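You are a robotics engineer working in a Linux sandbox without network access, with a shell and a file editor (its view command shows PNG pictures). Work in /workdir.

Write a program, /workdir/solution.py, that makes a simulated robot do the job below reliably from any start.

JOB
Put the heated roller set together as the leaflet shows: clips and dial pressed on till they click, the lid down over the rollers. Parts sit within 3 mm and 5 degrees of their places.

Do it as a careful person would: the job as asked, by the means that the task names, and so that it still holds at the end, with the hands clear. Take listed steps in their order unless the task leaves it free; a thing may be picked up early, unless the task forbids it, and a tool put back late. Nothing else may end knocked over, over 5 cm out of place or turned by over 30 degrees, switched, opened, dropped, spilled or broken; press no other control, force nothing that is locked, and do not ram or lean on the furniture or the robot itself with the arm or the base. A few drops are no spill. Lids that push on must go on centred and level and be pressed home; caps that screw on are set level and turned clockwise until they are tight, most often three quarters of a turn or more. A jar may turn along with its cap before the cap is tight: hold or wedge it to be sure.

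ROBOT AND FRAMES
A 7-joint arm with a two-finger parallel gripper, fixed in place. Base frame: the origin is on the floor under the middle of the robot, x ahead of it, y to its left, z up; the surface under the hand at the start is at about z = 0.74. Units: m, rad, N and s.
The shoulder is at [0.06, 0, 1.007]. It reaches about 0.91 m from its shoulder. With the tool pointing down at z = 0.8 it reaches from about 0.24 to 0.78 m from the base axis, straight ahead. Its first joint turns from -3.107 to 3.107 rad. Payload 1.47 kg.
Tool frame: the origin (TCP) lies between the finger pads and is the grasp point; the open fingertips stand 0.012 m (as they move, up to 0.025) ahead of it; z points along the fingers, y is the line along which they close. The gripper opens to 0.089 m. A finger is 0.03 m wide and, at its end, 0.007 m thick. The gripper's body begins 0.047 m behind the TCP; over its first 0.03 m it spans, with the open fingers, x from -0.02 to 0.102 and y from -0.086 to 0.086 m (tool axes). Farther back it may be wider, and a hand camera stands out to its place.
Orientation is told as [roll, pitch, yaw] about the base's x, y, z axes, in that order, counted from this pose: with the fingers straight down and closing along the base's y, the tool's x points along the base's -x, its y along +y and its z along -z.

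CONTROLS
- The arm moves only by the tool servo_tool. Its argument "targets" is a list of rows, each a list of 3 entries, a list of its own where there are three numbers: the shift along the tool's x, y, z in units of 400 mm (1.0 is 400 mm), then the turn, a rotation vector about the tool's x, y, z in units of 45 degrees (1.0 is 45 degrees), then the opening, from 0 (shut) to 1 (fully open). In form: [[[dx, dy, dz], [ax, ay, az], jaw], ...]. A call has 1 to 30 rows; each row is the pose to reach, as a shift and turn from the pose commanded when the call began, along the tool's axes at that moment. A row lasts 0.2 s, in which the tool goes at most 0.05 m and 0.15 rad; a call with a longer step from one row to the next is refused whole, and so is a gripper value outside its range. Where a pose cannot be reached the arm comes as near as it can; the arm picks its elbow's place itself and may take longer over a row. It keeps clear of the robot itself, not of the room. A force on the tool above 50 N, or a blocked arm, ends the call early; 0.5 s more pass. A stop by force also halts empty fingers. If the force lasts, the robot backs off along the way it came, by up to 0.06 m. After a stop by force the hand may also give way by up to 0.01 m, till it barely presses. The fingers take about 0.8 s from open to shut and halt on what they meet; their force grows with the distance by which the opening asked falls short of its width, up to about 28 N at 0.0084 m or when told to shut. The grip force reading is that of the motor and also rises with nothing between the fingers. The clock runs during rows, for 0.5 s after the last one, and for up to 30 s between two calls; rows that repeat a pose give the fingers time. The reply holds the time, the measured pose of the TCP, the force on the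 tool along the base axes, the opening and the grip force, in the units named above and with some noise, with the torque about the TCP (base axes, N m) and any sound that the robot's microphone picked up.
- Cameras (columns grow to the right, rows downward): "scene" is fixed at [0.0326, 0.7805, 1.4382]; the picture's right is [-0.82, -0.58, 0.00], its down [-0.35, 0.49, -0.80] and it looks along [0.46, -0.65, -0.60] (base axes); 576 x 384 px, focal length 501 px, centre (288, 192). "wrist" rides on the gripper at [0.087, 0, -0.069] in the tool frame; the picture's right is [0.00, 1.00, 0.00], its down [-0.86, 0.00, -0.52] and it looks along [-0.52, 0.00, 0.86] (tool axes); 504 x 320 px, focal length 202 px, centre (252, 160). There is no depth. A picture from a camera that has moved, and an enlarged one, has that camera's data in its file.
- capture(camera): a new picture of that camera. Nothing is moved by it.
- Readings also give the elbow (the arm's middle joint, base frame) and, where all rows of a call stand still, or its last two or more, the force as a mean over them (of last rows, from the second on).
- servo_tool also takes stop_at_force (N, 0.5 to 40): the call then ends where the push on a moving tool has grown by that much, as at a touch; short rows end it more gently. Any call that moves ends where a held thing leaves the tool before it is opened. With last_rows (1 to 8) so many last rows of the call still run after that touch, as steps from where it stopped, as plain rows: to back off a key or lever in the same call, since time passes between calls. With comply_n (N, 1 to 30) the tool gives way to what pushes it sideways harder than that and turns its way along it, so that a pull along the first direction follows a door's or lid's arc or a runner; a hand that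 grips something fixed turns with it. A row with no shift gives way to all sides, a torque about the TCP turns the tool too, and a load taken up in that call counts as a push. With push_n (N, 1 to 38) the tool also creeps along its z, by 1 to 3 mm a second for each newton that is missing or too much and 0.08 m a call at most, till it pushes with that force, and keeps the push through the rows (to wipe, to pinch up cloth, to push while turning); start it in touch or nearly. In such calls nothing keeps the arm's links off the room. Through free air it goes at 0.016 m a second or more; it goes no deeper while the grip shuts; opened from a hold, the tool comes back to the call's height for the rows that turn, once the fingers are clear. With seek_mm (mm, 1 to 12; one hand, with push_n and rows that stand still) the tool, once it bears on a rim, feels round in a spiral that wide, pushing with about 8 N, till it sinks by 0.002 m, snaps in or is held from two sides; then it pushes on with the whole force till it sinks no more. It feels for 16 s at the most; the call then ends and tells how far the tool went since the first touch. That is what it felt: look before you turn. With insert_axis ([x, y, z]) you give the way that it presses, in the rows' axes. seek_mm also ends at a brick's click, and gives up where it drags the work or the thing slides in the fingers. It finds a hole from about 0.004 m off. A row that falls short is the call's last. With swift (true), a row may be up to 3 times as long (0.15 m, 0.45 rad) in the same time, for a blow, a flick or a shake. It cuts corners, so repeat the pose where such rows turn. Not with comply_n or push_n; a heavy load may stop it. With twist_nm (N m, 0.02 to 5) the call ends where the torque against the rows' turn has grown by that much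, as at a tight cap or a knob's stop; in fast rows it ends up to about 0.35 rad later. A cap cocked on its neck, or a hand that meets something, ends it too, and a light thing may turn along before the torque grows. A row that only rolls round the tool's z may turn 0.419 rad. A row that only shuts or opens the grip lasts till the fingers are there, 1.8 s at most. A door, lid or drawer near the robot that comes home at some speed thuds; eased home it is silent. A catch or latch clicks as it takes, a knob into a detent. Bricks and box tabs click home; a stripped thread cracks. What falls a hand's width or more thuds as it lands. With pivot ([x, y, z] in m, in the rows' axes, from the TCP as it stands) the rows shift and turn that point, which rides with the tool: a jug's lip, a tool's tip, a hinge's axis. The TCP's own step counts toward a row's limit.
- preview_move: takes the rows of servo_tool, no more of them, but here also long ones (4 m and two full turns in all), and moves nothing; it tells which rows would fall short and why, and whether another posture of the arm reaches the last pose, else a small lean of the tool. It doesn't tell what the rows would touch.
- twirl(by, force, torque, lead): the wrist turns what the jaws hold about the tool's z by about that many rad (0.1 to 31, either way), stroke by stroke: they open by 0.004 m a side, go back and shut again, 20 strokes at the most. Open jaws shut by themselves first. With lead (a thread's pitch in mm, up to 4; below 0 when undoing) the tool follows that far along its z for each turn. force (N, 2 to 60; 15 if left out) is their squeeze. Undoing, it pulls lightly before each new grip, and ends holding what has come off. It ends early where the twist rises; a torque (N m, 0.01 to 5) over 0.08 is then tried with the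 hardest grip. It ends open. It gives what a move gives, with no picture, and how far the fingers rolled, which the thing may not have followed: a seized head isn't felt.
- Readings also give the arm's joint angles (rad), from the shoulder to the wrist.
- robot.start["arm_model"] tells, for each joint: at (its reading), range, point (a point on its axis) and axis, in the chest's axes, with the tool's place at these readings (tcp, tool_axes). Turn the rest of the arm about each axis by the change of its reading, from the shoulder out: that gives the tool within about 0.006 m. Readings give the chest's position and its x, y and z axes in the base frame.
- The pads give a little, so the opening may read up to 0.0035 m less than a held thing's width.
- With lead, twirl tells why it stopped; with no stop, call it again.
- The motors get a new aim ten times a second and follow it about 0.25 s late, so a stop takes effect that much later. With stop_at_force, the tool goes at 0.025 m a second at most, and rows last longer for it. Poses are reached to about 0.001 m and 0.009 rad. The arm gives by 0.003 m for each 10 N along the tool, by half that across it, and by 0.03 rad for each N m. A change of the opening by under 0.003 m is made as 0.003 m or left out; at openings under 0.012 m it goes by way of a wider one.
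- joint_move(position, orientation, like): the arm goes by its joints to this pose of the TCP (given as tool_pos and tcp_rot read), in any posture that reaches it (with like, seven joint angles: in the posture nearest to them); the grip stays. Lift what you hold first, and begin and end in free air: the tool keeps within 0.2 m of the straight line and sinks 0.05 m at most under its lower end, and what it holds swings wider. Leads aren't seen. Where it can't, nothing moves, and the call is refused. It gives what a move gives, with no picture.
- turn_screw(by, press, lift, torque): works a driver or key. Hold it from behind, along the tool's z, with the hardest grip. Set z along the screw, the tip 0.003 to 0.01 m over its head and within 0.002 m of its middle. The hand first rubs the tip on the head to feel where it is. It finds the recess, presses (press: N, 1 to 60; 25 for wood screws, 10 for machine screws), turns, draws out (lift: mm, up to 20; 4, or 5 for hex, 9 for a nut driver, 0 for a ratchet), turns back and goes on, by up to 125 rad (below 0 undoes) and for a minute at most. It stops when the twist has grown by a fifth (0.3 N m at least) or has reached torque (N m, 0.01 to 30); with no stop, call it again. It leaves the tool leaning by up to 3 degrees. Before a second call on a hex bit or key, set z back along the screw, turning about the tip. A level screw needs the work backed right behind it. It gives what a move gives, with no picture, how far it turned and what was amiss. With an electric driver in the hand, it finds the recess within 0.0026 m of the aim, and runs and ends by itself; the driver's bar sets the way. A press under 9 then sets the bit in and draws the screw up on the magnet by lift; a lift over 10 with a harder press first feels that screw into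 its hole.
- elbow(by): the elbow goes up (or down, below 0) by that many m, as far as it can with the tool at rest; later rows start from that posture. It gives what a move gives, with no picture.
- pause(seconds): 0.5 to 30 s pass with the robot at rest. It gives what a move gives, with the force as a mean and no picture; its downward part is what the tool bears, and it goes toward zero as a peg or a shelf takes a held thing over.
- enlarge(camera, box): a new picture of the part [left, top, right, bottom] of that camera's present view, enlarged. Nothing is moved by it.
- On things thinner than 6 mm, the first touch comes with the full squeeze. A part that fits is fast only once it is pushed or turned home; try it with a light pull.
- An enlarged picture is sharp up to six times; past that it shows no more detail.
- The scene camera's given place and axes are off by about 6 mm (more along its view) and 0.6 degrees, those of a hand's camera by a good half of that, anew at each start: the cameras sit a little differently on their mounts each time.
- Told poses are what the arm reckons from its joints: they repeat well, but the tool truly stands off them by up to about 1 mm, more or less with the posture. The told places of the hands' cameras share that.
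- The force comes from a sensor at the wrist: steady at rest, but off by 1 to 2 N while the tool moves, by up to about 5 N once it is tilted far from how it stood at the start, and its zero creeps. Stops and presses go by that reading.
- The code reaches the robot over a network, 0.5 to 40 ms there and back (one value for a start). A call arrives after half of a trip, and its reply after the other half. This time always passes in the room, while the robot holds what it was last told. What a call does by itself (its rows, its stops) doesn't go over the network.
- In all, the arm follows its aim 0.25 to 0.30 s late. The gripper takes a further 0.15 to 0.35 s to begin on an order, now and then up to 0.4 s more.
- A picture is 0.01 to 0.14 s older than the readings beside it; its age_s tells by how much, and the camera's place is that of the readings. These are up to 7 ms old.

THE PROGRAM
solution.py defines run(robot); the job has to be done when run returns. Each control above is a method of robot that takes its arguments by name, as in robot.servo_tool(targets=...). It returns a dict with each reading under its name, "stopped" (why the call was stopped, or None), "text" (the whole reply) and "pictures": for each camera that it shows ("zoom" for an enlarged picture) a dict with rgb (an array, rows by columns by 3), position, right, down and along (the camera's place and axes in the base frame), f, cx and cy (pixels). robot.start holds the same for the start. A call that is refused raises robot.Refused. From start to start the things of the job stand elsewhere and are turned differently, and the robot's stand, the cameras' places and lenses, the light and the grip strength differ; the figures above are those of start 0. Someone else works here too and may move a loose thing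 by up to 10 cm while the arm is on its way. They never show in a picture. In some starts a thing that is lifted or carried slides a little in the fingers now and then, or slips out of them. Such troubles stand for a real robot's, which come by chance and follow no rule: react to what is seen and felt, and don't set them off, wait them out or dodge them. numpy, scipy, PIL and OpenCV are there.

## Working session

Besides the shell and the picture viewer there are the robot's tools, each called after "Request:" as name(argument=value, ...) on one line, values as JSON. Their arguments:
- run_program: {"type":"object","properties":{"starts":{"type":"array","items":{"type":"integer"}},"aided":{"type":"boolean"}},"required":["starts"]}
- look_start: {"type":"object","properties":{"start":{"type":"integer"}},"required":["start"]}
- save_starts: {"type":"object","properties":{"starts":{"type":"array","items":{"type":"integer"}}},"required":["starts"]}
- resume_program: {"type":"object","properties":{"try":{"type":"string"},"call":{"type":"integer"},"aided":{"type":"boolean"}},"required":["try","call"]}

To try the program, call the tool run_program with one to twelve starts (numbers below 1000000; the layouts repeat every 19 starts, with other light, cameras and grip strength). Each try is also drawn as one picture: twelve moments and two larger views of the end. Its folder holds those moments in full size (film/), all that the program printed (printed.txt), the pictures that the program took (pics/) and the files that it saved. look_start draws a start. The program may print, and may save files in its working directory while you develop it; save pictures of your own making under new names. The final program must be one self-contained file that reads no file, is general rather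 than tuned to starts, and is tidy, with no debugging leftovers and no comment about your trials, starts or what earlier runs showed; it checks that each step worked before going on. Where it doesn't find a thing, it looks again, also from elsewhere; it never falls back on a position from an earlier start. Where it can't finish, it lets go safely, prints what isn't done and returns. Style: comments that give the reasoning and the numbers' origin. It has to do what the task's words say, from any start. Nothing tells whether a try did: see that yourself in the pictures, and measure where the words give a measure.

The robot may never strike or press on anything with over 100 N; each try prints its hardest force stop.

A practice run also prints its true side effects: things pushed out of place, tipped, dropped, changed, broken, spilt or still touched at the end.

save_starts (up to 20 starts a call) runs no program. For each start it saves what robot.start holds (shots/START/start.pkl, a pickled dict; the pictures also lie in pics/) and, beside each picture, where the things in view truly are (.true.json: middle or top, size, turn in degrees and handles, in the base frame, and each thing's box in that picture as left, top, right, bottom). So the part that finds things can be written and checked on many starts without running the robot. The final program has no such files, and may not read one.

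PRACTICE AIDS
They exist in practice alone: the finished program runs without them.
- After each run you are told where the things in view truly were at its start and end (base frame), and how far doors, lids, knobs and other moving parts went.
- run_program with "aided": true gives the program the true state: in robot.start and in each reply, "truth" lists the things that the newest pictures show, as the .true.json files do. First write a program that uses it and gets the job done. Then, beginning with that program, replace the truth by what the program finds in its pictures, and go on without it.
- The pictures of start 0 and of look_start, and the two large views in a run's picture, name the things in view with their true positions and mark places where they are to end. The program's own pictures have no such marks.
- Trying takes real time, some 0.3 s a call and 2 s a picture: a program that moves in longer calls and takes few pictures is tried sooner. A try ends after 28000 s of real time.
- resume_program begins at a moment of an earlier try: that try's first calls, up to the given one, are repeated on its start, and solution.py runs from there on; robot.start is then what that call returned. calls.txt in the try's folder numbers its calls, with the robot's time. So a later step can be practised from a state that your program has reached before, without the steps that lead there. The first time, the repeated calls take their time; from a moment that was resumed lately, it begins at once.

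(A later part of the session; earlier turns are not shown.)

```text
       large roller@[0.415 0.075] e[1.2 1.5 2.6] a1 g0 q0.75
       large roller@[0.585 0.245] e[ 1.9  3.6 -8.5] a0 g0 q0.70
       small roller@[0.562 0.173] e[ 1.4  2.2 -7.4] a0 g0 q0.86
       small roller@[0.757 0.043] e[ 1.3 -3.7 -1.1] a0 g0 q0.88
       large clip@[ 0.54  -0.399] e[-0.6 -3.   1.9] a1 g1 q0.82
       large clip@[ 0.55 -0.45] e[-0.2 -2.4  3.1] a1 g1 q0.78
       large clip@[ 0.6096 -0.3499] e[ 0.4 -2.8  0.7] a1 g1 q0.83
       small clip@[ 0.468 -0.299] e[ 0.4 -2.2 -2.5] a1 g0 q0.63
       small clip@[ 0.678 -0.249] e[ 0.9 -2.1 -2.7] a1 g1 q0.53
       small clip@[ 0.681 -0.433] e[-0.3 -2.3  3.1] a0 g0 q0.83
       small clip@[ 0.631 -0.26 ] e[ 1.4 -2.2 -2.8] a1 g1 q0.66
21 warmer q0.58 [-2.2771  2.6257 -5.0819] [7, 7, 7, 7] cal [ 0.3 -2.  -1.6] -0.7 miss 1.04 [-4.3  0.9 -3.5] 0.4s
    [3, 7, 3, 4] rest [5190, 0] 10.1s minq 0.47
       large roller@[0.515 0.44 ] e[ 1.1 -1.3 -9.3] a0 g0 q0.61
       large roller@[0.525 0.26 ] e[-0.4 -2.1 -4. ] a2 g0 q0.48
       large roller@[0.532 0.359] e[ 0.8 -1.2 -8.6] a1 g0 q0.62
       small roller@[0.453 0.386] e[ 0.9 -0.3 -3. ] a1 g0 q0.64
       small roller@[0.473 0.181] e[  7.  -11.3   4.4] a1 g0 q0.55
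       small roller@[0.582 0.42 ] e[ 1.  -2.1 -8.4] a1 g0 q0.74
       small roller@[0.583 0.273] e[-0.3 -3.  -4.2] a1 g0 q0.65
       large clip@[ 0.576 -0.362] e[-2.2 -3.7 -1.8] a0 g0 q0.71
       large clip@[ 0.446 -0.262] e[-2.5 -2.7  4.5] a0 g1 q0.55
       large clip@[ 0.689 -0.349] e[-0.7 -4.  -3.8] a1 g1 q0.70
       small clip@[ 0.545 -0.261] e[-0.7 -2.9 -5.4] a0 g0 q0.52
       small clip@[ 0.695 -0.186] e[-2.3 -5.6 -4.7] a2 g1 q0.56
       small clip@[ 0.617 -0.268] e[-1.2 -3.2 -5.4] a0 g0 q0.67
       small clip@[ 0.6164 -0.2009] e[-1.  -4.2 -4.4] a1 g5 q0.61
22 warmer q0.57 [ 4.0071  5.6089 -0.4421] [7, 7, 0] cal [ 4.   5.6 -0.4] -0.4 miss 9000.00 [0. 0. 0.] 0.4s
    [3, 4, 3, 4] rest [6346, 13] 7.6s minq 0.55
       large roller@[0.565 0.44 ] e[4.  5.1 3.7] a1 g0 q0.76
       large roller@[0.433 0.182] e[ 4.3  5.2 -1.9] a1 g0 q0.73
       large roller@[0.635 0.345] e[4.2 5.6 2.8] a1 g0 q0.78
       small roller@[0.416 0.356] e[4.4 4.2 0.7] a1 g0 q0.71
       small roller@[0.548 0.278] e[4.6 5.3 0.4] a0 g0 q0.83
       small roller@[0.632 0.42 ] e[3.9 4.7 4.5] a1 g0 q0.83
       small roller@[0.633 0.273] e[4.5 5.6 1.5] a1 g0 q0.82
       large clip@[ 0.515 -0.356] e[ 4.1  3.3 -6.4] a1 g1 q0.55
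       large clip@[ 0.601 -0.266] e[ 4.9  2.3 -5.4] a0 g1 q0.64
       large clip@[ 0.729 -0.191] e[6.6 3.  0.5] a2 g1 q0.56
       small clip@[ 0.521 -0.266] e[ 5.4  4.3 -3.3] a2 g2 q0.55
       small clip@[ 0.662 -0.347] e[ 6.3  2.8 -0.4] a0 g0 q0.74
       small clip@[ 0.716 -0.362] e[ 6.5  2.5 -1. ] a0 g0 q0.76
       small clip@[ 0.672 -0.142] e[ 6.2  4.5 -1.4] a1 g1 q0.56
23 warmer q0.47 [ 2.4357  0.6174 -3.3717] [7, 7, 7, 7, 7] cal [ 0.1  1.  -0.7] -0.1 miss 0.27 [-1.7  3.9 -1.1] 0.4s
    [3, 4, 3, 4] rest [6126, 2] 7.5s minq 0.41
       large roller@[0.615 0.39 ] e[ 0.1  0.8 -3.4] a1 g0 q0.70
       large roller@[0.489 0.229] e[-0.7  1.6 -0.8] a0 g0 q0.46
       large roller@[0.685 0.295] e[-0.5 -0.  -2.4] a0 g0 q0.69
       small roller@[0.61  0.325] e[-1.   0.6 -2.7] a1 g0 q0.61
       small roller@[0.657 0.211] e[-1.  -0.  -2.2] a1 g0 q0.59
       small roller@[0.682 0.37 ] e[ 0.1  0.5 -3.3] a0 g0 q0.83
       large clip@[ 0.451 -0.298] e[-1.2  0.6  0. ] a0 g0 q0.47
       small clip@[ 0.563 -0.253] e[-0.1 -0.2 -0.9] a2 g0 q0.41
       small clip@[ 0.6422 -0.202 ] e[-0.2 -1.9 -3.1] a1 g3 q0.57
       small clip@[ 0.727 -0.243] e[-0.  -0.1 -2.1] a1 g1 q0.60
24 warmer q0.61 [-0.7387  0.3804 -3.2161] [7, 7, 7, 7, 7] cal [ 0.4  0.  -0.4] -0.5 miss 0.20 [-0.6 -0.8 -1.8] 0.4s
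    [3, 4, 3, 4] rest [5822, 15] 7.7s minq 0.48
       large roller@[0.437 0.323] e[-1.1  0.9 -2.2] a1 g0 q0.66
       large roller@[0.632 0.393] e[ 0.3 -0.5 -2.3] a1 g0 q0.66
       small roller@[0.367 0.437] e[ 1.9 -3.9  4.2] a1 g0 q0.91
       small roller@[0.623 0.504] e[ 0.4 -0.2 -2. ] a0 g0 q0.76
       small roller@[0.574 0.398] e[ 0.3  0.5 -2.4] a0 g0 q0.73
       large clip@[ 0.454 -0.284] e[-2.4  1.1 -0.8] a1 g2 q0.52
       large clip@[ 0.471 -0.149] e[-2.   0.4  0.2] a1 g1 q0.54
       small clip@[ 0.652 -0.11 ] e[ 0.6  0.2 -3.5] a1 g1 q0.48
       small clip@[ 0.727 -0.095] e[-1.5 -1.  -2.4] a1 g1 q0.52
25 warmer q0.76 [ 0.294  -2.5482 -0.4701] [0, 0, 0, 0, 0] cal [ 0.3 -2.5 -0.5] -0.3 miss 9000.00 [0. 0. 0.] 0.4s
    [3, 4, 3, 4] rest [5926, 3] 7.5s minq 0.77
       large roller@[0.545 0.405] e[ 0.8 -2.6  0.4] a0 g0 q0.77
       large roller@[0.392 0.14 ] e[-0.  -2.2  2.1] a1 g0 q0.81
       large roller@[0.635 0.295] e[ 0.1 -2.6  0.2] a1 g0 q0.80
       small roller@[0.56  0.325] e[ 0.5 -2.   0.5] a0 g0 q0.83
       small roller@[0.546 0.189] e[ 0.2 -2.4  2.6] a1 g0 q0.89
       small roller@[0.638 0.356] e[ 0.5 -2.5 -0.2] a0 g0 q0.85
       small roller@[0.633 0.223] e[-0.  -2.5  1.6] a0 g0 q0.90
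       large clip@[ 0.604 -0.354] e[-1.5 -2.5  0.7] a0 g0 q0.88
       large clip@[ 0.445 -0.37 ] e[-0.9 -2.7  5.9] a1 g1 q0.85
       large clip@[ 0.696 -0.386] e[-1.4 -2.1  0.3] a1 g0 q0.87
       small clip@[ 0.494 -0.283] e[-0.4 -2.   2.3] a0 g0 q0.82
       small clip@[ 0.5912 -0.202 ] e[ 0.2 -2.2  0.4] a0 g0 q0.88
       small clip@[ 0.718 -0.239] e[-1.  -2.8  0. ] a0 g0 q0.84
       small clip@[ 0.6575 -0.2279] e[ 0.  -2.5 -0. ] a0 g1 q0.88
26 warmer q0.42 [ 1.9171  3.125  -3.7504] [7, 7, 7, 7, 7] cal [-0.1 -0.6 -0.5] -0.2 miss 0.16 [ 0.2  1.8 -2.1] 0.4s
    [3, 4, 3, 4] rest [6036, 21] 7.6s minq 0.49
       large roller@[0.551 0.191] e[ 0.4  1.6 -2.5] a0 g0 q0.64
       small roller@[0.502 0.289] e[-0.3  1.3 -2.2] a1 g0 q0.72
       small roller@[0.633 0.223] e[ 0.   0.4 -1.3] a1 g0 q0.49
       large clip@[ 0.571 -0.27 ] e[-1.  -0.4 -2.3] a1 g1 q0.54
       large clip@[ 0.412 -0.408] e[-0.  -0.1  3.4] a0 g1 q0.87
       small clip@[ 0.585  -0.3292] e[-0.6 -0.5 -2.5] a0 g3 q0.68
       small clip@[ 0.5922 -0.202 ] e[-1.7 -0.5 -2.6] a0 g3 q0.57
       small clip@[ 0.669 -0.391] e[-1.3 -0.  -2.8] a1 g1 q0.78
       small clip@[ 0.726 -0.32 ] e[-0.1 -0.3 -3.2] a1 g1 q0.70
27 warmer q0.54 [1.3683 2.8606 0.7532] [7, 7, 7, 7, 7] cal [-0.2 -0.1 -1.9] -0.3 miss 0.25 [0.7 1.7 3.2] 0.4s
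    [3, 4, 3, 3] rest [6194, 7] 7.1s minq 0.65
       large roller@[0.565 0.44 ] e[ 0.4  0.7 -3.4] a0 g0 q0.82
       large roller@[0.434 0.192] e[ 0.4  0.2 -2.9] a0 g0 q0.81
       large roller@[0.635 0.345] e[ 0.6  0.5 -3.6] a0 g0 q0.80
       small roller@[0.491 0.39 ] e[-0.2  0.6 -3.4] a0 g0 q0.89
       small roller@[0.58  0.283] e[ 0.6  0.4 -3.7] a0 g0 q0.84
       small roller@[0.638 0.43 ] e[ 0.7  0.5 -3.4] a0 g0 q0.90
       small roller@[0.644 0.246] e[ 0.8  0.4 -2.6] a0 g0 q0.80
       large clip@[ 0.513 -0.239] e[ 1.   0.  -2.3] a0 g0 q0.73
       large clip@[ 0.513 -0.362] e[ 0.6 -0.  -2.6] a2 g2 q0.73
       large clip@[ 0.671 -0.237] e[ 1.1  0.6 -2.7] a0 g0 q0.69
       small clip@[ 0.585  -0.2792] e[ 0.2 -1.7 -3.6] a0 g1 q0.69
       small clip@[ 0.5912 -0.152 ] e[ 1.5  0.  -2.6] a0 g2 q0.77
       small clip@[ 0.734 -0.291] e[ 1.4 -0.1 -3.3] a0 g0 q0.65
       small clip@[ 0.6575 -0.1779] e[-64.8  25.9  -2.6] a0 g98 q0.77
28 warmer q0.66 [-0.4094  2.3928 -0.5989] [7, 7, 7, 7, 7] cal [-0.9 -1.1 -1.4] -0.2 miss 0.43 [2.2 1.4 1.6] 0.4s
    [3, 4, 3, 4] rest [5645, 26] 7.5s minq 0.51
       large roller@[0.343 0.184] e[ 1.8 -1.2  3.5] a1 g0 q0.81
       small roller@[0.379 0.294] e[ 0.7 -1.9  3.4] a1 g0 q0.89
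       small roller@[0.582 0.32 ] e[-0.2  0.1 -1.4] a1 g0 q0.51
       large clip@[ 0.556 -0.456] e[ 0.1 -0.7 -3.8] a0 g0 q0.82
       large clip@[ 0.671 -0.456] e[-0.2 -0.2 -3.8] a0 g0 q0.83
       small clip@[ 0.662 -0.255] e[-0.2 -0.2 -3.6] a2 g1 q0.72
       small clip@[ 0.668 -0.332] e[-0.1 -0.5 -4.4] a1 g1 q0.75
       small clip@[ 0.621 -0.25 ] e[-0.   0.5 -3.5] a1 g1 q0.75
```

```bash
cd /workdir; ls; wc -l src/*.py *.py
```

```text
base.py
dev.py
e1.npy
exp_data.py
meas.py
meas2.py
meas3.py
meas4.py
meas5.py
obs.pkl
pics
runs
shots
solution.py
src
start0
t_find.py
tile.py
   77 src/10_head.py
  119 src/20_arm.py
  235 src/25_things.py
  125 src/30_view.py
  135 src/40_fit.py
  194 src/50_find.py
   88 base.py
   15 dev.py
   35 exp_data.py
   33 meas.py
   26 meas2.py
   50 meas3.py
   29 meas4.py
   17 meas5.py
  312 solution.py
   47 t_find.py
   12 tile.py
 1549 total
```

```bash
cd /workdir; cat src/10_head.py src/20_arm.py src/25_things.py
```

```text
"""Put the heated roller set together as its leaflet shows."""
import itertools

import cv2
import numpy as np
from scipy.optimize import least_squares
from scipy.spatial.transform import Rotation

rad = np.radians
UP = np.array([0.0, 0.0, 1.0])


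class Trouble(Exception):
    """A step did not go as planned; the caller looks again and starts the step anew."""


# ---------------------------------------------------------------- poses

def unit(v):
    return v / np.maximum(np.linalg.norm(v, axis=-1, keepdims=True), 1e-12)


def turn(v):
    """Rotation matrix of a rotation vector."""
    x, y, z = v
    a = np.sqrt(x * x + y * y + z * z)
    if a < 1e-12:
        return np.eye(3)
    K = np.array([[0, -z, y], [z, 0, -x], [-y, x, 0]]) / a
    return np.eye(3) + np.sin(a) * K + (1 - np.cos(a)) * K @ K


def turn_of(R):
    return Rotation.from_matrix(R).as_rotvec()


def yawed(a):
    return turn((0, 0, a))


def wrap(a):
    return (a + np.pi) % (2 * np.pi) - np.pi


class Pose:
    """A rigid motion: pose(points) carries points over, a @ b chains two."""

    def __init__(self, p=(0, 0, 0), R=None):
        self.p = np.array(p, float)
        self.R = np.eye(3) if R is None else R

    def __call__(self, points):
        return np.asarray(points) @ self.R.T + self.p

    def __matmul__(self, other):
        return Pose(self(other.p), self.R @ other.R)

    def inv(self):
        return Pose(-self.R.T @ self.p, self.R.T)

    def local(self, points):
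        return (np.asarray(points) - self.p) @ self.R

    def shifted(self, by):
        return Pose(self.p + by, self.R)

    def raised(self, by):
        return self.shifted(by * UP)

    @property
    def yaw(self):
        return np.arctan2(self.R[1, 0], self.R[0, 0])


def tool_axes(azimuth, lean):
    """The tool with its camera toward the azimuth, the fingers leaning that way (camera on top) by lean."""
    return yawed(azimuth) @ turn((0, -lean, 0)) @ np.diag([1.0, -1.0, -1.0])


# ---------------------------------------------------------------- the arm

FULL_OPENING = 0.089
TOOL_AT_ZERO = np.diag([-1.0, 1.0, -1.0])       # the tool's axes at roll = pitch = yaw = 0
CAMERA = Pose((0.087, 0, -0.069),               # the hand camera on the tool: columns right, down, along
              np.array([[0, -0.8544, -0.5196], [1, 0, 0], [0, -0.5196, 0.8544]]))
LOOK_DOWN = np.arctan2(0.5196, 0.8544)          # the lean at which that camera looks straight down


class Kinematics:
    """The arm model that the robot gives at the start."""

    def __init__(self, start):
        model = start["arm_model"]
        chest = Pose(start["chest position"], np.array(start["chest axes"]).T)
        self.at = np.array(model["at"])
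        self.low, self.high = np.array(model["range"]).T
        self.points = chest(model["point"])
        self.axes = unit(np.array(model["axis"]) @ chest.R.T)
        self.tool = chest @ Pose(model["tcp"], Rotation.from_matrix(np.array(model["tool_axes"]).T).as_matrix())
        self.shoulder = self.points[1]

    def forward(self, q):
        """The tool's pose, and a point on each joint's axis with that axis."""
        R, t = np.eye(3), np.zeros(3)
        points, axes = np.empty((7, 3)), np.empty((7, 3))
        for i in range(7):
            points[i], axes[i] = R @ self.points[i] + t, R @ self.axes[i]
            R = R @ turn(self.axes[i] * (q[i] - self.at[i]))
            t = points[i] - R @ self.points[i]
        return Pose(t, R) @ self.tool, points, axes

    def stretch(self, tool):
        """Least distance from shoulder to wrist joint, which lies 0.247 m behind the TCP and 0.076 m aside."""
        d = tool.local(self.shoulder) + (0, 0, 0.247)
        return np.hypot(np.hypot(d[0], d[1]) - 0.076, d[2])

    def reaches(self, tool):
        """Upper arm and forearm add up to 0.649 m; the rest is kept so that the elbow never locks."""
        return self.stretch(tool) < 0.640

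    def solve(self, tool, seed=None):
        """Joint angles for a tool pose, elbow up and clear of the joints' ends, or None."""
        if not self.reaches(tool):
            return None
        if seed is None:
            wrist = tool((0, 0, -0.247)) - self.shoulder
            seed = np.array([np.arctan2(wrist[1], wrist[0]), 0.2, 0, 1.8, 0, 1.2, 0])
            roll = turn_of(self.forward(seed)[0].R.T @ tool.R)[2]
            seed[6] = np.clip(roll, -2.7, 2.7)
        q = np.array(seed, float)
        for step in range(70):
            now, points, axes = self.forward(q)
            miss = np.r_[tool.p - now.p, 0.3 * turn_of(tool.R @ now.R.T)]
            if step > 5 and np.linalg.norm(miss) < 3e-4:
                return q
            J = np.vstack([np.cross(axes, now.p - points).T, 0.3 * axes.T])
            back = J.T @ np.linalg.inv(J @ J.T + 1e-4 * np.eye(6))
            dq = back @ miss
            if step < 15:                       # the spare freedom goes into keeping the elbow on top
                dq += (np.eye(7) - back @ J)[:, 2] * -q[2]
            q = np.clip(q + dq * min(1, 0.4 / max(np.abs(dq).max(), 1e-9)), self.low + 0.25, self.high - 0.25)
        return None


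class Arm:
    """Moves in base-frame poses, on top of the robot's rows."""

    def __init__(self, robot):
        self.robot = robot
        self.kin = Kinematics(robot.start)
        self.note(robot.start)
        self.aim = self.pose                    # rows count from the pose last commanded, not the one read
        self.jaw = self.opening

    def note(self, reply):
        self.reply = reply
        self.pose = Pose(reply["tool_pos"], Rotation.from_euler("xyz", reply["tcp_rot"]).as_matrix() @ TOOL_AT_ZERO)
        self.q = np.array(reply["joint angles"])
        self.opening = reply["opening"]
        self.force = np.array(reply.get("mean force", reply["ft_force"]))
        self.stopped = reply["stopped"]
        self.heard = str(reply.get("heard", ""))

    def follow(self, poses, jaw=None, **options):
        """Run through the poses, one a row. False if the robot stopped on the way."""
        if jaw is not None:
            self.jaw = float(np.clip(jaw, 0, FULL_OPENING))
        for first in range(0, len(poses), 30):
            batch = poses[first:first + 30]
            steps = [self.aim.inv() @ pose for pose in batch]
            rows = [[(s.p / 0.4).tolist(), (turn_of(s.R) / rad(45)).tolist(), self.jaw / FULL_OPENING] for s in steps]
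            self.note(self.robot.servo_tool(targets=rows, **options))
            self.aim = self.pose if self.stopped else batch[-1]
            if self.stopped:
                return False
        return True

    def line(self, goal, step=0.04, start=None):
        """Rows on the straight way to the goal, within the limits of 0.05 m and 0.15 rad a row."""
        start = start or self.aim
        spin = turn_of(start.R.T @ goal.R)
        n = int(max(1, np.ceil(np.linalg.norm(goal.p - start.p) / step), np.ceil(np.linalg.norm(spin) / 0.13)))
        return [Pose(start.p + (goal.p - start.p) * k / n, start.R @ turn(spin * k / n)) for k in range(1, n + 1)]

    def move(self, goal, step=0.04, rest=0, **options):
        return self.follow(self.line(goal, step) + [goal] * rest, **options)

    def grip(self, opening):
        self.follow([self.aim], jaw=opening)

    def swing(self, goal, q):
        """Go by the joints, into the posture q."""
        angles = Rotation.from_matrix(goal.R @ TOOL_AT_ZERO).as_euler("xyz")
        self.note(self.robot.joint_move(position=goal.p.tolist(), orientation=angles.tolist(), like=q.tolist()))
        self.aim = self.pose if self.stopped else goal
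        return not self.stopped


# ---------------------------------------------------------------- the things, as measured in close pictures
# A part's frame has its origin in the middle of its foot and z up its axis. A clip's gap faces its -y, the
# dial's pointer its +y. The warmer's origin lies on the table under the middle of its plate, with +y toward
# its back. The leaflet has gaps to the front and the pointer to the back: every part takes the warmer's yaw.

BOARD = 0.008                                   # the two boards' thickness; their rim is 2 mm more
DECK, PLATE, POST_TOP = 0.038, 0.046, 0.092     # heights on the warmer
PLATE_HALF = (0.117, 0.066)
BODY = ((-0.125, -0.118, 0), (0.125, 0.073, DECK))
SPINDLE = np.array([0.085, -0.094, DECK])
SPINDLE_LENGTH = 0.009
DOTS = np.array([SPINDLE + (-0.0167 * np.sin(a), 0.0167 * np.cos(a), 0.0006) for a in rad(40) * np.arange(-3, 4)])
FLANGE = 0.004                                  # a roller's foot, on which its clip comes to rest
HALF_GAP = rad(51)
LID_HALF, LID_TOP = (0.121, 0.070), 0.080
SPACING = 0.002                                 # between the points of an outline


def arc(radius, z, half=np.pi, at=(0, 0)):
    """Points and tangents of a circle, or of the part within half of the +y direction."""
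    n = max(12, int(2 * half * radius / SPACING))
    a = half * (2 * (np.arange(n) + 0.5) / n - 1)
    points = np.c_[at[0] + radius * np.sin(a), at[1] + radius * np.cos(a), np.full(n, z)]
    return np.hstack([points, np.c_[np.cos(a), -np.sin(a), np.zeros(n)]])


def segment(a, b, spacing=SPACING):
    a, b = np.array(a, float), np.array(b, float)
    n = max(2, int(np.linalg.norm(b - a) / spacing))
    return np.hstack([a + (b - a) * (np.arange(n)[:, None] + 0.5) / n, np.tile(unit(b - a), (n, 1))])


def rectangle(half, z):
    """A level rectangle's sides, without the rounded corners."""
    x, y = half
    return np.vstack([segment((-x + 0.005, s * y, z), (x - 0.005, s * y, z), 0.004) for s in (-1, 1)]
                     + [segment((s * x, -y + 0.005, z), (s * x, y - 0.005, z), 0.004) for s in (-1, 1)])


def ring(radius, z, n=24):
    a = np.arange(n) * 2 * np.pi / n
    return np.c_[radius * np.cos(a), radius * np.sin(a), np.full(n, z)]


def box_corners(low, high):
    return np.array(list(itertools.product(*zip(low, high))), float)


def box_distance(points, low, high):
    d = np.maximum(np.asarray(low) - points, points - np.asarray(high))
    return np.linalg.norm(np.maximum(d, 0), axis=-1) + np.minimum(d.max(-1), 0)


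def cylinder_distance(points, radius, z0, z1):
    out = np.hypot(points[..., 0], points[..., 1]) - radius
    over = np.maximum(z0 - points[..., 2], points[..., 2] - z1)
    return np.hypot(np.maximum(out, 0), np.maximum(over, 0)) + np.minimum(np.maximum(out, over), 0)


def through_tube(points, eye, radius):
    """Where the lines from the points (0) to the eye (1) enter and leave an endless tube round z."""
    d = eye - points
    a = np.maximum((d[:, :2] ** 2).sum(1), 1e-12)
    b = (points[:, :2] * d[:, :2]).sum(1)
    root = b * b - a * ((points[:, :2] ** 2).sum(1) - radius ** 2)
    half = np.sqrt(np.maximum(root, 0))
    return np.where(root > 0, (-b - half) / a, 9), np.where(root > 0, (-b + half) / a, 9)


def through_slab(start, end, low, high):
    d = np.where(np.abs(end - start) < 1e-9, 1e-9, end - start)
    a, b = (low - start) / d, (high - start) / d
    return np.minimum(a, b), np.maximum(a, b)


class Kind:
    """A shape turned about z: solids (radius, from z, to z), with the edges that show on it."""
    colour = None
    wall = (0, 0)                               # the stretch of z that fingers can hold
    half_arc = np.pi

    def __init__(self, name, solids, edges):
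        self.name, self.solids, self.edges = name, solids, np.vstack(edges)
        self.radius = solids[0][0] if solids else 0
        self.height = max([s[2] for s in solids], default=0)
        self.pieces = [np.vstack([ring(r, a), ring(r, b)]) for r, a, b in solids]

    def outline(self, eye):
        """Edges as rows of point and tangent, with the two lines where the wall turns away from the eye."""
        rows = [self.edges]
        distance = np.hypot(eye[0], eye[1])
        if self.wall[1] and distance > self.radius * 1.5:
            for side in (-1, 1):
                a = wrap(np.arctan2(eye[0], eye[1]) + side * np.arccos(self.radius / distance))
                if abs(a) <= self.half_arc:
                    x, y = self.radius * np.sin(a), self.radius * np.cos(a)
                    rows.append(segment((x, y, self.wall[0]), (x, y, self.wall[1])))
        return np.vstack(rows)

    def hides(self, points, eye):
        """Which points it hides from the eye; it counts as 0.2 mm smaller, so as not to hide its own skin."""
        hidden = np.zeros(len(points), bool)
        for radius, z0, z1 in self.solids:
            a, b = through_tube(points, eye, radius - 0.0002)
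            c, d = through_slab(points[:, 2], eye[2], z0 + 0.0002, z1 - 0.0002)
            hidden |= np.maximum(np.maximum(a, c), 0) < np.minimum(np.minimum(b, d), 1)
        return hidden

    def distance(self, points):
        return np.min([cylinder_distance(points, *solid) for solid in self.solids], 0)


class Roller(Kind):
    def __init__(self, name, radius, disc, colour):
        super().__init__(name, [(radius, 0, 0.058), (radius - 0.002, 0, 0.060), (radius + 0.003, 0, FLANGE)],
                         [arc(disc, 0.060), arc(radius - 0.002, 0.060), arc(radius, 0.058), arc(radius, FLANGE)])
        self.colour, self.wall = colour, (FLANGE, 0.058)
        self.pieces = [np.vstack([ring(radius, FLANGE), ring(radius, 0.058), ring(radius - 0.002, 0.060)])]
        self.disc = ring(disc, 0.060)           # white, so it is no part of the coloured silhouette


class Clip(Kind):
    def __init__(self, name, radius, colour):
        length, inner = 0.044, radius - 0.0026
        self.half_arc = half = np.pi - HALF_GAP
        lips = [(s * r * np.sin(half), r * np.cos(half)) for s in (-1, 1) for r in (inner, radius)]
        super().__init__(name, [(radius, 0, length)],
                         [arc(r, z, half) for r in (inner, radius) for z in (0, length)]
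                         + [segment((x, y, 0), (x, y, length)) for x, y in lips])
        self.colour, self.wall = colour, (0, length)
        a = np.linspace(-half, half, 13)
        self.pieces = [np.array([(r * np.sin(b), r * np.cos(b), z) for b in a[k:k + 2] for r in (inner, radius)
                                 for z in (0, length)]) for k in range(12)]

    def hides(self, points, eye):
        hidden = np.zeros(len(points), bool)
        for radius in (self.radius - 0.0004, self.radius - 0.0022):
            for t in through_tube(points, eye, radius):
                x, y, z = (points + t[:, None] * (eye - points)).T
                hidden |= ((t > 0) & (t < 1) & (z > 0.0002) & (z < self.height - 0.0002)
                           & (np.abs(np.arctan2(x, y)) < self.half_arc - 0.02))
        return hidden

    def distance(self, points):
        return np.maximum(super().distance(points), -self.radius * np.cos(HALF_GAP) - points[..., 1])


class Lid(Kind):
    """Held by its knob, which is the turned solid; the box is see-through and hides nothing."""

    def __init__(self):
        super().__init__("lid", [(0.012, LID_TOP, 0.102)], [rectangle(LID_HALF, LID_TOP - 0.0005), arc(0.0117, 0.101)])
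        self.wall = (LID_TOP, 0.101)
        self.box = ((-LID_HALF[0], -LID_HALF[1], 0), LID_HALF + (LID_TOP,))
        self.pieces.append(box_corners(*self.box))

    def distance(self, points):
        return np.minimum(super().distance(points), box_distance(points, *self.box))


class Warmer(Kind):
    def __init__(self):
        self.posts = [(x, 0.034, 0.011) for x in (-0.078, 0, 0.078)] + \
                     [(x, -0.034, 0.008) for x in (-0.087, -0.029, 0.029, 0.087)]
        super().__init__("warmer", [], [rectangle(PLATE_HALF, PLATE - 0.0005)])
        self.plate = ((-PLATE_HALF[0], -PLATE_HALF[1], 0), PLATE_HALF + (PLATE,))
        self.pieces = [box_corners(*BODY), box_corners(*self.plate)]

    def hides(self, points, eye):
        return np.zeros(len(points), bool)

    def distance(self, points):
        pins = [cylinder_distance(points - (x, y, 0), r, 0, POST_TOP) for x, y, r in self.posts]
        pins.append(cylinder_distance(points - SPINDLE, 0.003, 0, SPINDLE_LENGTH))
        return np.min([box_distance(points, *BODY), box_distance(points, *self.plate)] + pins, 0)


DIAL = Kind("dial", [(0.013, 0, 0.0165), (0.0115, 0, 0.018)], [arc(0.0115, 0.018), arc(0.013, 0.0165), arc(0.013, 0)])
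DIAL.wall = (0, 0.0165)
LARGE_ROLLER = Roller("large roller", 0.018, 0.011, "purple")
SMALL_ROLLER = Roller("small roller", 0.013, 0.008, "pink")
LARGE_CLIP = Clip("large clip", 0.0209, "purple")
SMALL_CLIP = Clip("small clip", 0.0159, "pink")
LID, WARMER = Lid(), Warmer()


class Thing:
    """A kind at a pose."""

    def __init__(self, kind, pose, quality=1.0):
        self.kind, self.pose, self.quality = kind, pose, quality

    @property
    def middle(self):
        return self.pose((0, 0, self.kind.height / 2))

    @property
    def upright(self):
        return self.pose.R[2, 2] > np.cos(rad(20))

    def corners(self):
        return self.pose(np.vstack(self.kind.pieces))

    def distance(self, points):
        return self.kind.distance(self.pose.local(points))

    def hides(self, points, eye):
        return self.kind.hides(self.pose.local(points), self.pose.local(eye))


PAD_HALF, PAD_LENGTH = 0.0155, 0.040


def fingertip(opening):
    """How far the fingertips stand ahead of the TCP: they swing on links of 0.0575 m."""
    return 0.025 - 0.0575 + np.sqrt(0.0575 ** 2 - ((opening - 0.016) / 2) ** 2)


def finger_boxes(opening):
    """Pad, backing, joint and knuckles of both fingers, in tool axes."""
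    t, y = fingertip(opening), opening / 2
    one = [(PAD_HALF, y, y + 0.007, t - PAD_LENGTH, t), (0.008, y, y + 0.0135, t - PAD_LENGTH, t - 0.008),
           (0.015, y, y + 0.016, t - 0.052, t - PAD_LENGTH), (0.015, min(y, 0.014), y + 0.030, t - 0.066, t - 0.050),
           (0.008, y, y + 0.047, t - 0.090, t - 0.060)]
    return [((-x, min(s * a, s * b), z0), (x, max(s * a, s * b), z1)) for x, a, b, z0, z1 in one for s in (-1, 1)]


PALM = ((-0.024, -0.051, -0.080), (0.024, 0.051, -0.047))
BODY_BOXES = [PALM, ((-0.038, -0.051, -0.150), (0.038, 0.051, -0.080)),
              ((-0.057, -0.028, -0.120), (-0.030, 0.028, -0.082)),       # the box on the back of the hand
              ((0.072, -0.015, -0.098), (0.108, 0.015, -0.060)),         # the camera and its bracket
              ((0.035, -0.006, -0.125), (0.080, 0.006, -0.085)),
              ((-0.040, -0.040, -0.290), (0.040, 0.040, -0.150))]
```

```bash
cd /workdir; cat src/30_view.py src/40_fit.py
```

```text
# ---------------------------------------------------------------- pictures

def sample(image, pixels, how=cv2.INTER_LINEAR):
    """The image at an array of pixels; 0 outside of it."""
    pixels = np.asarray(pixels, np.float32)
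    flat = pixels.reshape(-1, 2)
    rows = np.zeros((-(-len(flat) // 1000) or 1, 1000, 2), np.float32)
    rows.reshape(-1, 2)[:len(flat)] = np.clip(flat, -100, 10000)
    out = cv2.remap(image, rows, None, how)
    return out.reshape((-1,) + image.shape[2:])[:len(flat)].reshape(pixels.shape[:-1] + image.shape[2:])


def fill(mask, pixels, value):
    """Fill the convex hull of the pixels."""
    cv2.fillConvexPoly(mask, cv2.convexHull(np.round(np.clip(pixels, -20000, 20000) * 16).astype(np.int32)), value, shift=4)


def grow(mask, pixels):
    size = 2 * int(round(pixels)) + 1
    return cv2.dilate(mask.astype(np.uint8), cv2.getStructuringElement(cv2.MORPH_ELLIPSE, (size, size)))


class View:
    """A picture with its camera. Pixel coordinates are array indices."""

    def __init__(self, rgb, told, f, centre, mount, opening):
        self.rgb, self.told, self.f, self.centre, self.opening = rgb, told, f, np.array(centre), opening
        self.size = np.array(rgb.shape[1::-1])
        self.tool = told @ CAMERA.inv()
        self.smooth = cv2.GaussianBlur(rgb.astype(np.float32), (0, 0), 0.7)
        logs = np.log(self.smooth + 10)         # the 10 keeps the grain of dark places from counting as colour
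        self.chroma = logs[..., ::2] - logs[..., 1:2]       # red and blue, each against green
        self.remount(mount)

    def remount(self, mount):
        """Set the camera's true place, and mark the pixels that the hand leaves open."""
        self.camera = self.told @ mount
        hand = np.zeros(self.rgb.shape[:2], np.uint8)
        for box in finger_boxes(self.opening) + [((-0.024, -0.051, -0.056), PALM[1])]:
            fill(hand, self.project(self.tool(box_corners(*box))), 1)
        self.open = grow(hand, 0.0007 * self.scale(self.tool.p)) == 0

    def project(self, points):
        d = self.camera.local(points)
        return self.centre + self.f * d[..., :2] / np.maximum(d[..., 2:], 1e-3)

    def onto(self, pixels, z):
        """Where the pixels' rays meet the level z."""
        xy = (np.asarray(pixels, float) - self.centre) / self.f
        rays = np.concatenate([xy, np.ones_like(xy[..., :1])], -1) @ self.camera.R.T
        return self.camera.p + rays * (z - self.camera.p[2]) / np.minimum(rays[..., 2:], -1e-3)

    def inside(self, pixels, rim=0):
        return ((pixels >= rim) & (pixels <= self.size - 1 - rim)).all(-1)

    def sees(self, pixels):
        return sample(self.open.astype(np.uint8), pixels, cv2.INTER_NEAREST) > 0

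    def scale(self, point):
        """Pixels to a metre at that point."""
        return self.f / max(self.camera.local(point)[2], 1e-3)


def stitch(tiles):
    """Join two rows of two tiles. Each has an exposure of its own, so they are matched along the seams."""
    (a, b), (c, d) = [[t.astype(np.float32) + 1 for t in row] for row in tiles]

    def ratio(one, other):
        return np.median(one.mean(0) / other.mean(0), axis=0)

    b *= ratio(a[:, -2:].swapaxes(0, 1), b[:, :2].swapaxes(0, 1))
    c *= ratio(a[-2:], c[:2])
    d *= np.sqrt(ratio(b[-2:], d[:2]) * ratio(c[:, -2:].swapaxes(0, 1), d[:, :2].swapaxes(0, 1)))
    return np.vstack([np.hstack([a, b]), np.hstack([c, d])]) - 1


class Eye:
    """The hand camera."""

    def __init__(self, arm):
        self.arm = arm
        self.mount = Pose()                     # how the camera truly sits, from where it is told to
        first = arm.robot.start["pictures"]["wrist"]
        self.f, self.centre = first["f"], np.array([first["cx"], first["cy"]])
        self.size = np.array(first["rgb"].shape[1::-1])

    def view(self, rgb, picture):
        axes = Rotation.from_matrix(np.array([picture["right"], picture["down"], picture["along"]]).T).as_matrix()
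        return View(rgb, Pose(picture["position"], axes), picture["f"], (picture["cx"] - 0.5, picture["cy"] - 0.5),
                    self.mount, self.arm.opening)

    def enlarged(self, corner, size):
        box = [int(v) for v in np.r_[corner, corner + size]]
        return self.arm.robot.enlarge(camera="wrist", box=box)["pictures"]["zoom"]

    def whole(self):
        picture = self.arm.robot.capture(camera="wrist")["pictures"]["wrist"]
        return self.view(picture["rgb"], picture)

    def doubled(self):
        """The whole field at twice the resolution, from four enlargements."""
        half = self.size // 2
        tiles = [[self.enlarged(half * (i, j), half) for i in (0, 1)] for j in (0, 1)]
        return self.view(stitch([[t["rgb"] for t in row] for row in tiles]), tiles[0][0])

    def close(self, points):
        """The largest enlargement (sharp up to six times) that holds the points."""
        d = (self.arm.pose @ CAMERA @ self.mount).local(points)
        pixels = np.clip(self.centre + self.f * d[:, :2] / np.maximum(d[:, 2:], 1e-3), 0, self.size)
        low, high = pixels.min(0), pixels.max(0)
        size = np.round(self.size * np.clip(((high - low) / self.size).max(), 1 / 6, 1))
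        picture = self.enlarged(np.round(np.clip((low + high - size) / 2, 0, self.size - size)), size)
        return self.view(picture["rgb"], picture)


def cube(centre, half):
    return np.asarray(centre) + np.array(list(itertools.product((-1, 1), repeat=3))) * half


def looking_at(point, distance, azimuth, lean):
    """The tool pose that has the point in the middle of the hand camera's picture."""
    R = tool_axes(azimuth, lean)
    return Pose(point - R @ CAMERA((0, 0, distance)), R)


# ---------------------------------------------------------------- fitting shapes to pictures

def colour_masks(view, white):
    """Pink and purple pixels. Against the warmer's white plate, red + 0.6 blue (each the log of its share of
    green) is about 0 on wood, boards and greys in warm or cool light, 0.24 on the pale pink clips and more on
    the other parts; purple has more blue than red, pink less."""
    red, blue = np.moveaxis(view.chroma - white, -1, 0)
    tint = red + 0.6 * blue
    coloured = (tint > 0.125) & (red > 0.06) & (view.smooth.max(-1) > 28) & view.open
    purple = blue - red > 0.06
    return {"pink": coloured & ~purple, "purple": coloured & purple, "tint": tint}


def silhouette(thing, view, corner=(0, 0), size=None):
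    """The thing's mask in the view, or in a window of it; of a roller, the coloured part."""
    mask = np.zeros((view.size if size is None else size)[::-1], np.uint8)
    for piece in thing.kind.pieces:
        fill(mask, view.project(thing.pose(piece)) - corner, 1)
    if isinstance(thing.kind, Roller) and thing.pose.local(view.camera.p)[2] > thing.kind.height:
        fill(mask, view.project(thing.pose(thing.kind.disc)) - corner, 0)
    return mask


def visible_outline(thing, view, others=()):
    """The outline's points that the view shows: in the thing's frame, as pixels, and their normals."""
    eye = view.camera.p
    rows = thing.kind.outline(thing.pose.local(eye))
    points = thing.pose(rows[:, :3])
    pixels = view.project(points)
    keep = view.sees(pixels) & view.inside(pixels, 3) & ~thing.hides(points, eye)
    for other in others:
        keep &= ~other.hides(points, eye)
    along = unit(view.project(points + 1e-4 * rows[:, 3:] @ thing.pose.R.T) - pixels)
    return rows[keep, :3], pixels[keep], along[keep, ::-1] * (-1, 1)


def edge_strength(view, pixels, normals, offsets):
    """Contrast across the line, at these offsets along each normal. Colour counts double: shadows have none."""
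    steps = np.r_[offsets[0] - 1, offsets[0] - 0.5, offsets, offsets[-1] + 0.5, offsets[-1] + 1]
    where = pixels[:, None] + steps[None, :, None] * normals[:, None]
    aside = (normals[:, ::-1] * (-1, 1))[:, None]
    profile = sum(sample(view.smooth, where + k * aside) for k in (-1, 0, 1)) / 3
    change = profile[:, 4:] - profile[:, :-4]
    grey = change.mean(-1, keepdims=True)
    size = np.sqrt(grey[..., 0] ** 2 + 4 * ((change - grey) ** 2).sum(-1))
    return size / (profile.mean((1, 2))[:, None] + 40)


def find_edges(view, pixels, normals, reach):
    """For each pixel the offset of the likeliest edge within reach along its normal, and whether there is one."""
    n = int(np.ceil(reach * 2)) + 1
    offsets = np.arange(-n, n + 1) / 2
    strength = edge_strength(view, pixels, normals, offsets)
    before, here, after = strength[:, :-2], strength[:, 1:-1], strength[:, 2:]
    peaks = np.where((here >= before) & (here >= after) & (here > 0.025), here, 0)
    best = (np.sqrt(peaks) * np.exp(-0.5 * (offsets[1:-1] / reach) ** 2)).argmax(1)
    a, b, c, found = (x[np.arange(len(best)), best] for x in (before, here, after, peaks))
    return offsets[1:-1][best] + 0.25 * (a - c) / np.minimum(a - 2 * b + c, -1e-9), found > 0


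def find_borders(thing, view, mask, pixels, normals, reach):
    """Like find_edges, but only where the silhouette ends, and in a colour mask: slower to mislead."""
    own = silhouette(thing, view)
    step = max(1.5, 0.0008 * view.scale(thing.middle))
    side = (sample(own, pixels - step * normals, cv2.INTER_NEAREST).astype(int)
            - sample(own, pixels + step * normals, cv2.INTER_NEAREST))
    offsets = np.arange(-int(reach) - 2, int(reach) + 3)
    where = pixels[:, None] + offsets[None, :, None] * normals[:, None]
    profile = sample(mask.astype(np.float32), where)
    fall = (profile[:, :-2] - profile[:, 2:]) * side[:, None] * view.sees(where[:, 2:]) * view.sees(where[:, :-2])
    best = (fall * np.exp(-0.5 * (offsets[1:-1] / reach) ** 2)).argmax(1)
    return offsets[1:-1][best].astype(float), fall[np.arange(len(best)), best] > 0.6


def fit(thing, views, spread, reaches, others=(), masks=None, axes=np.eye(3), expected=None):
    """Move the thing till its outline lies on the edges in the views.

    spread is how far it may be from the expected pose (else its present one): three shifts and three turns about
    its middle, along the given axes. reaches are the search widths of the rounds, in m; with masks, the rounds
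    wider than 2 mm go by the colour's border. The quality is the share of the outline that has found its edge.
    """
    expected = Thing(thing.kind, expected or thing.pose)
    thing = Thing(thing.kind, thing.pose, 0.0)
    frame = np.kron(np.eye(2), axes)
    stiffness = frame @ np.diag(1 / np.asarray(spread, float) ** 2) @ frame.T
    for reach in reaches:
        matches, shown = [], 0
        for k, view in enumerate(views):
            points, pixels, normals = visible_outline(thing, view, others)
            if len(points) < 5:
                continue
            scale = view.scale(thing.middle)
            if masks and reach > 0.002:
                offsets, found = find_borders(thing, view, masks[k], pixels, normals, reach * scale)
            else:
                offsets, found = find_edges(view, pixels, normals, max(1.5, reach * scale))
            noise = np.hypot(0.5, 0.0002 * scale)           # half a pixel, and 0.2 mm for shape and calibration
            matches.append((view, points[found], (pixels + offsets[:, None] * normals)[found], normals[found],
                            noise, max(noise, 0.3 * reach * scale)))
            shown += len(points)
        for _ in range(4):
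            middle = thing.middle
            H = stiffness.copy()
            g = stiffness @ np.r_[expected.middle - middle, turn_of(expected.pose.R @ thing.pose.R.T)]
            agreeing = 0
            for view, points, edges, normals, noise, slack in matches:
                world = thing.pose(points)
                d = view.camera.local(world)
                miss = ((edges - view.project(world)) * normals).sum(1)
                pull = np.c_[normals, -(normals * d[:, :2]).sum(1) / d[:, 2]] * view.f / d[:, 2:] @ view.camera.R.T
                J = np.hstack([pull, np.cross(world - middle, pull)])
                weight = 0.25 / noise ** 2 / (1 + (miss / slack) ** 2) ** 2     # neighbours share their errors
                H += J.T @ (J * weight[:, None])
                g += J.T @ (weight * miss)
                agreeing += (np.abs(miss) < 1.6 * noise).sum()
            step = np.linalg.solve(H, g)
            spin = turn(step[3:])
            thing.pose = Pose(middle + step[:3] + spin @ (thing.pose.p - middle), spin @ thing.pose.R)
        thing.quality = agreeing / max(shown, 20)
    return thing


def level_grid(low, high, step, z):
    x, y = np.meshgrid(np.arange(low[0], high[0], step), np.arange(low[1], high[1], step), indexing="ij")
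    return np.dstack([x, y, np.full_like(x, z)])


def blobs(mask):
    """Pixels (column, row) of each connected patch."""
    count, labels, stats, _ = cv2.connectedComponentsWithStats(mask.astype(np.uint8))
    for k in range(1, count):
        left, top, width, height, _ = stats[k]
        yield np.argwhere(labels[top:top + height, left:left + width] == k)[:, ::-1] + (left, top)
```

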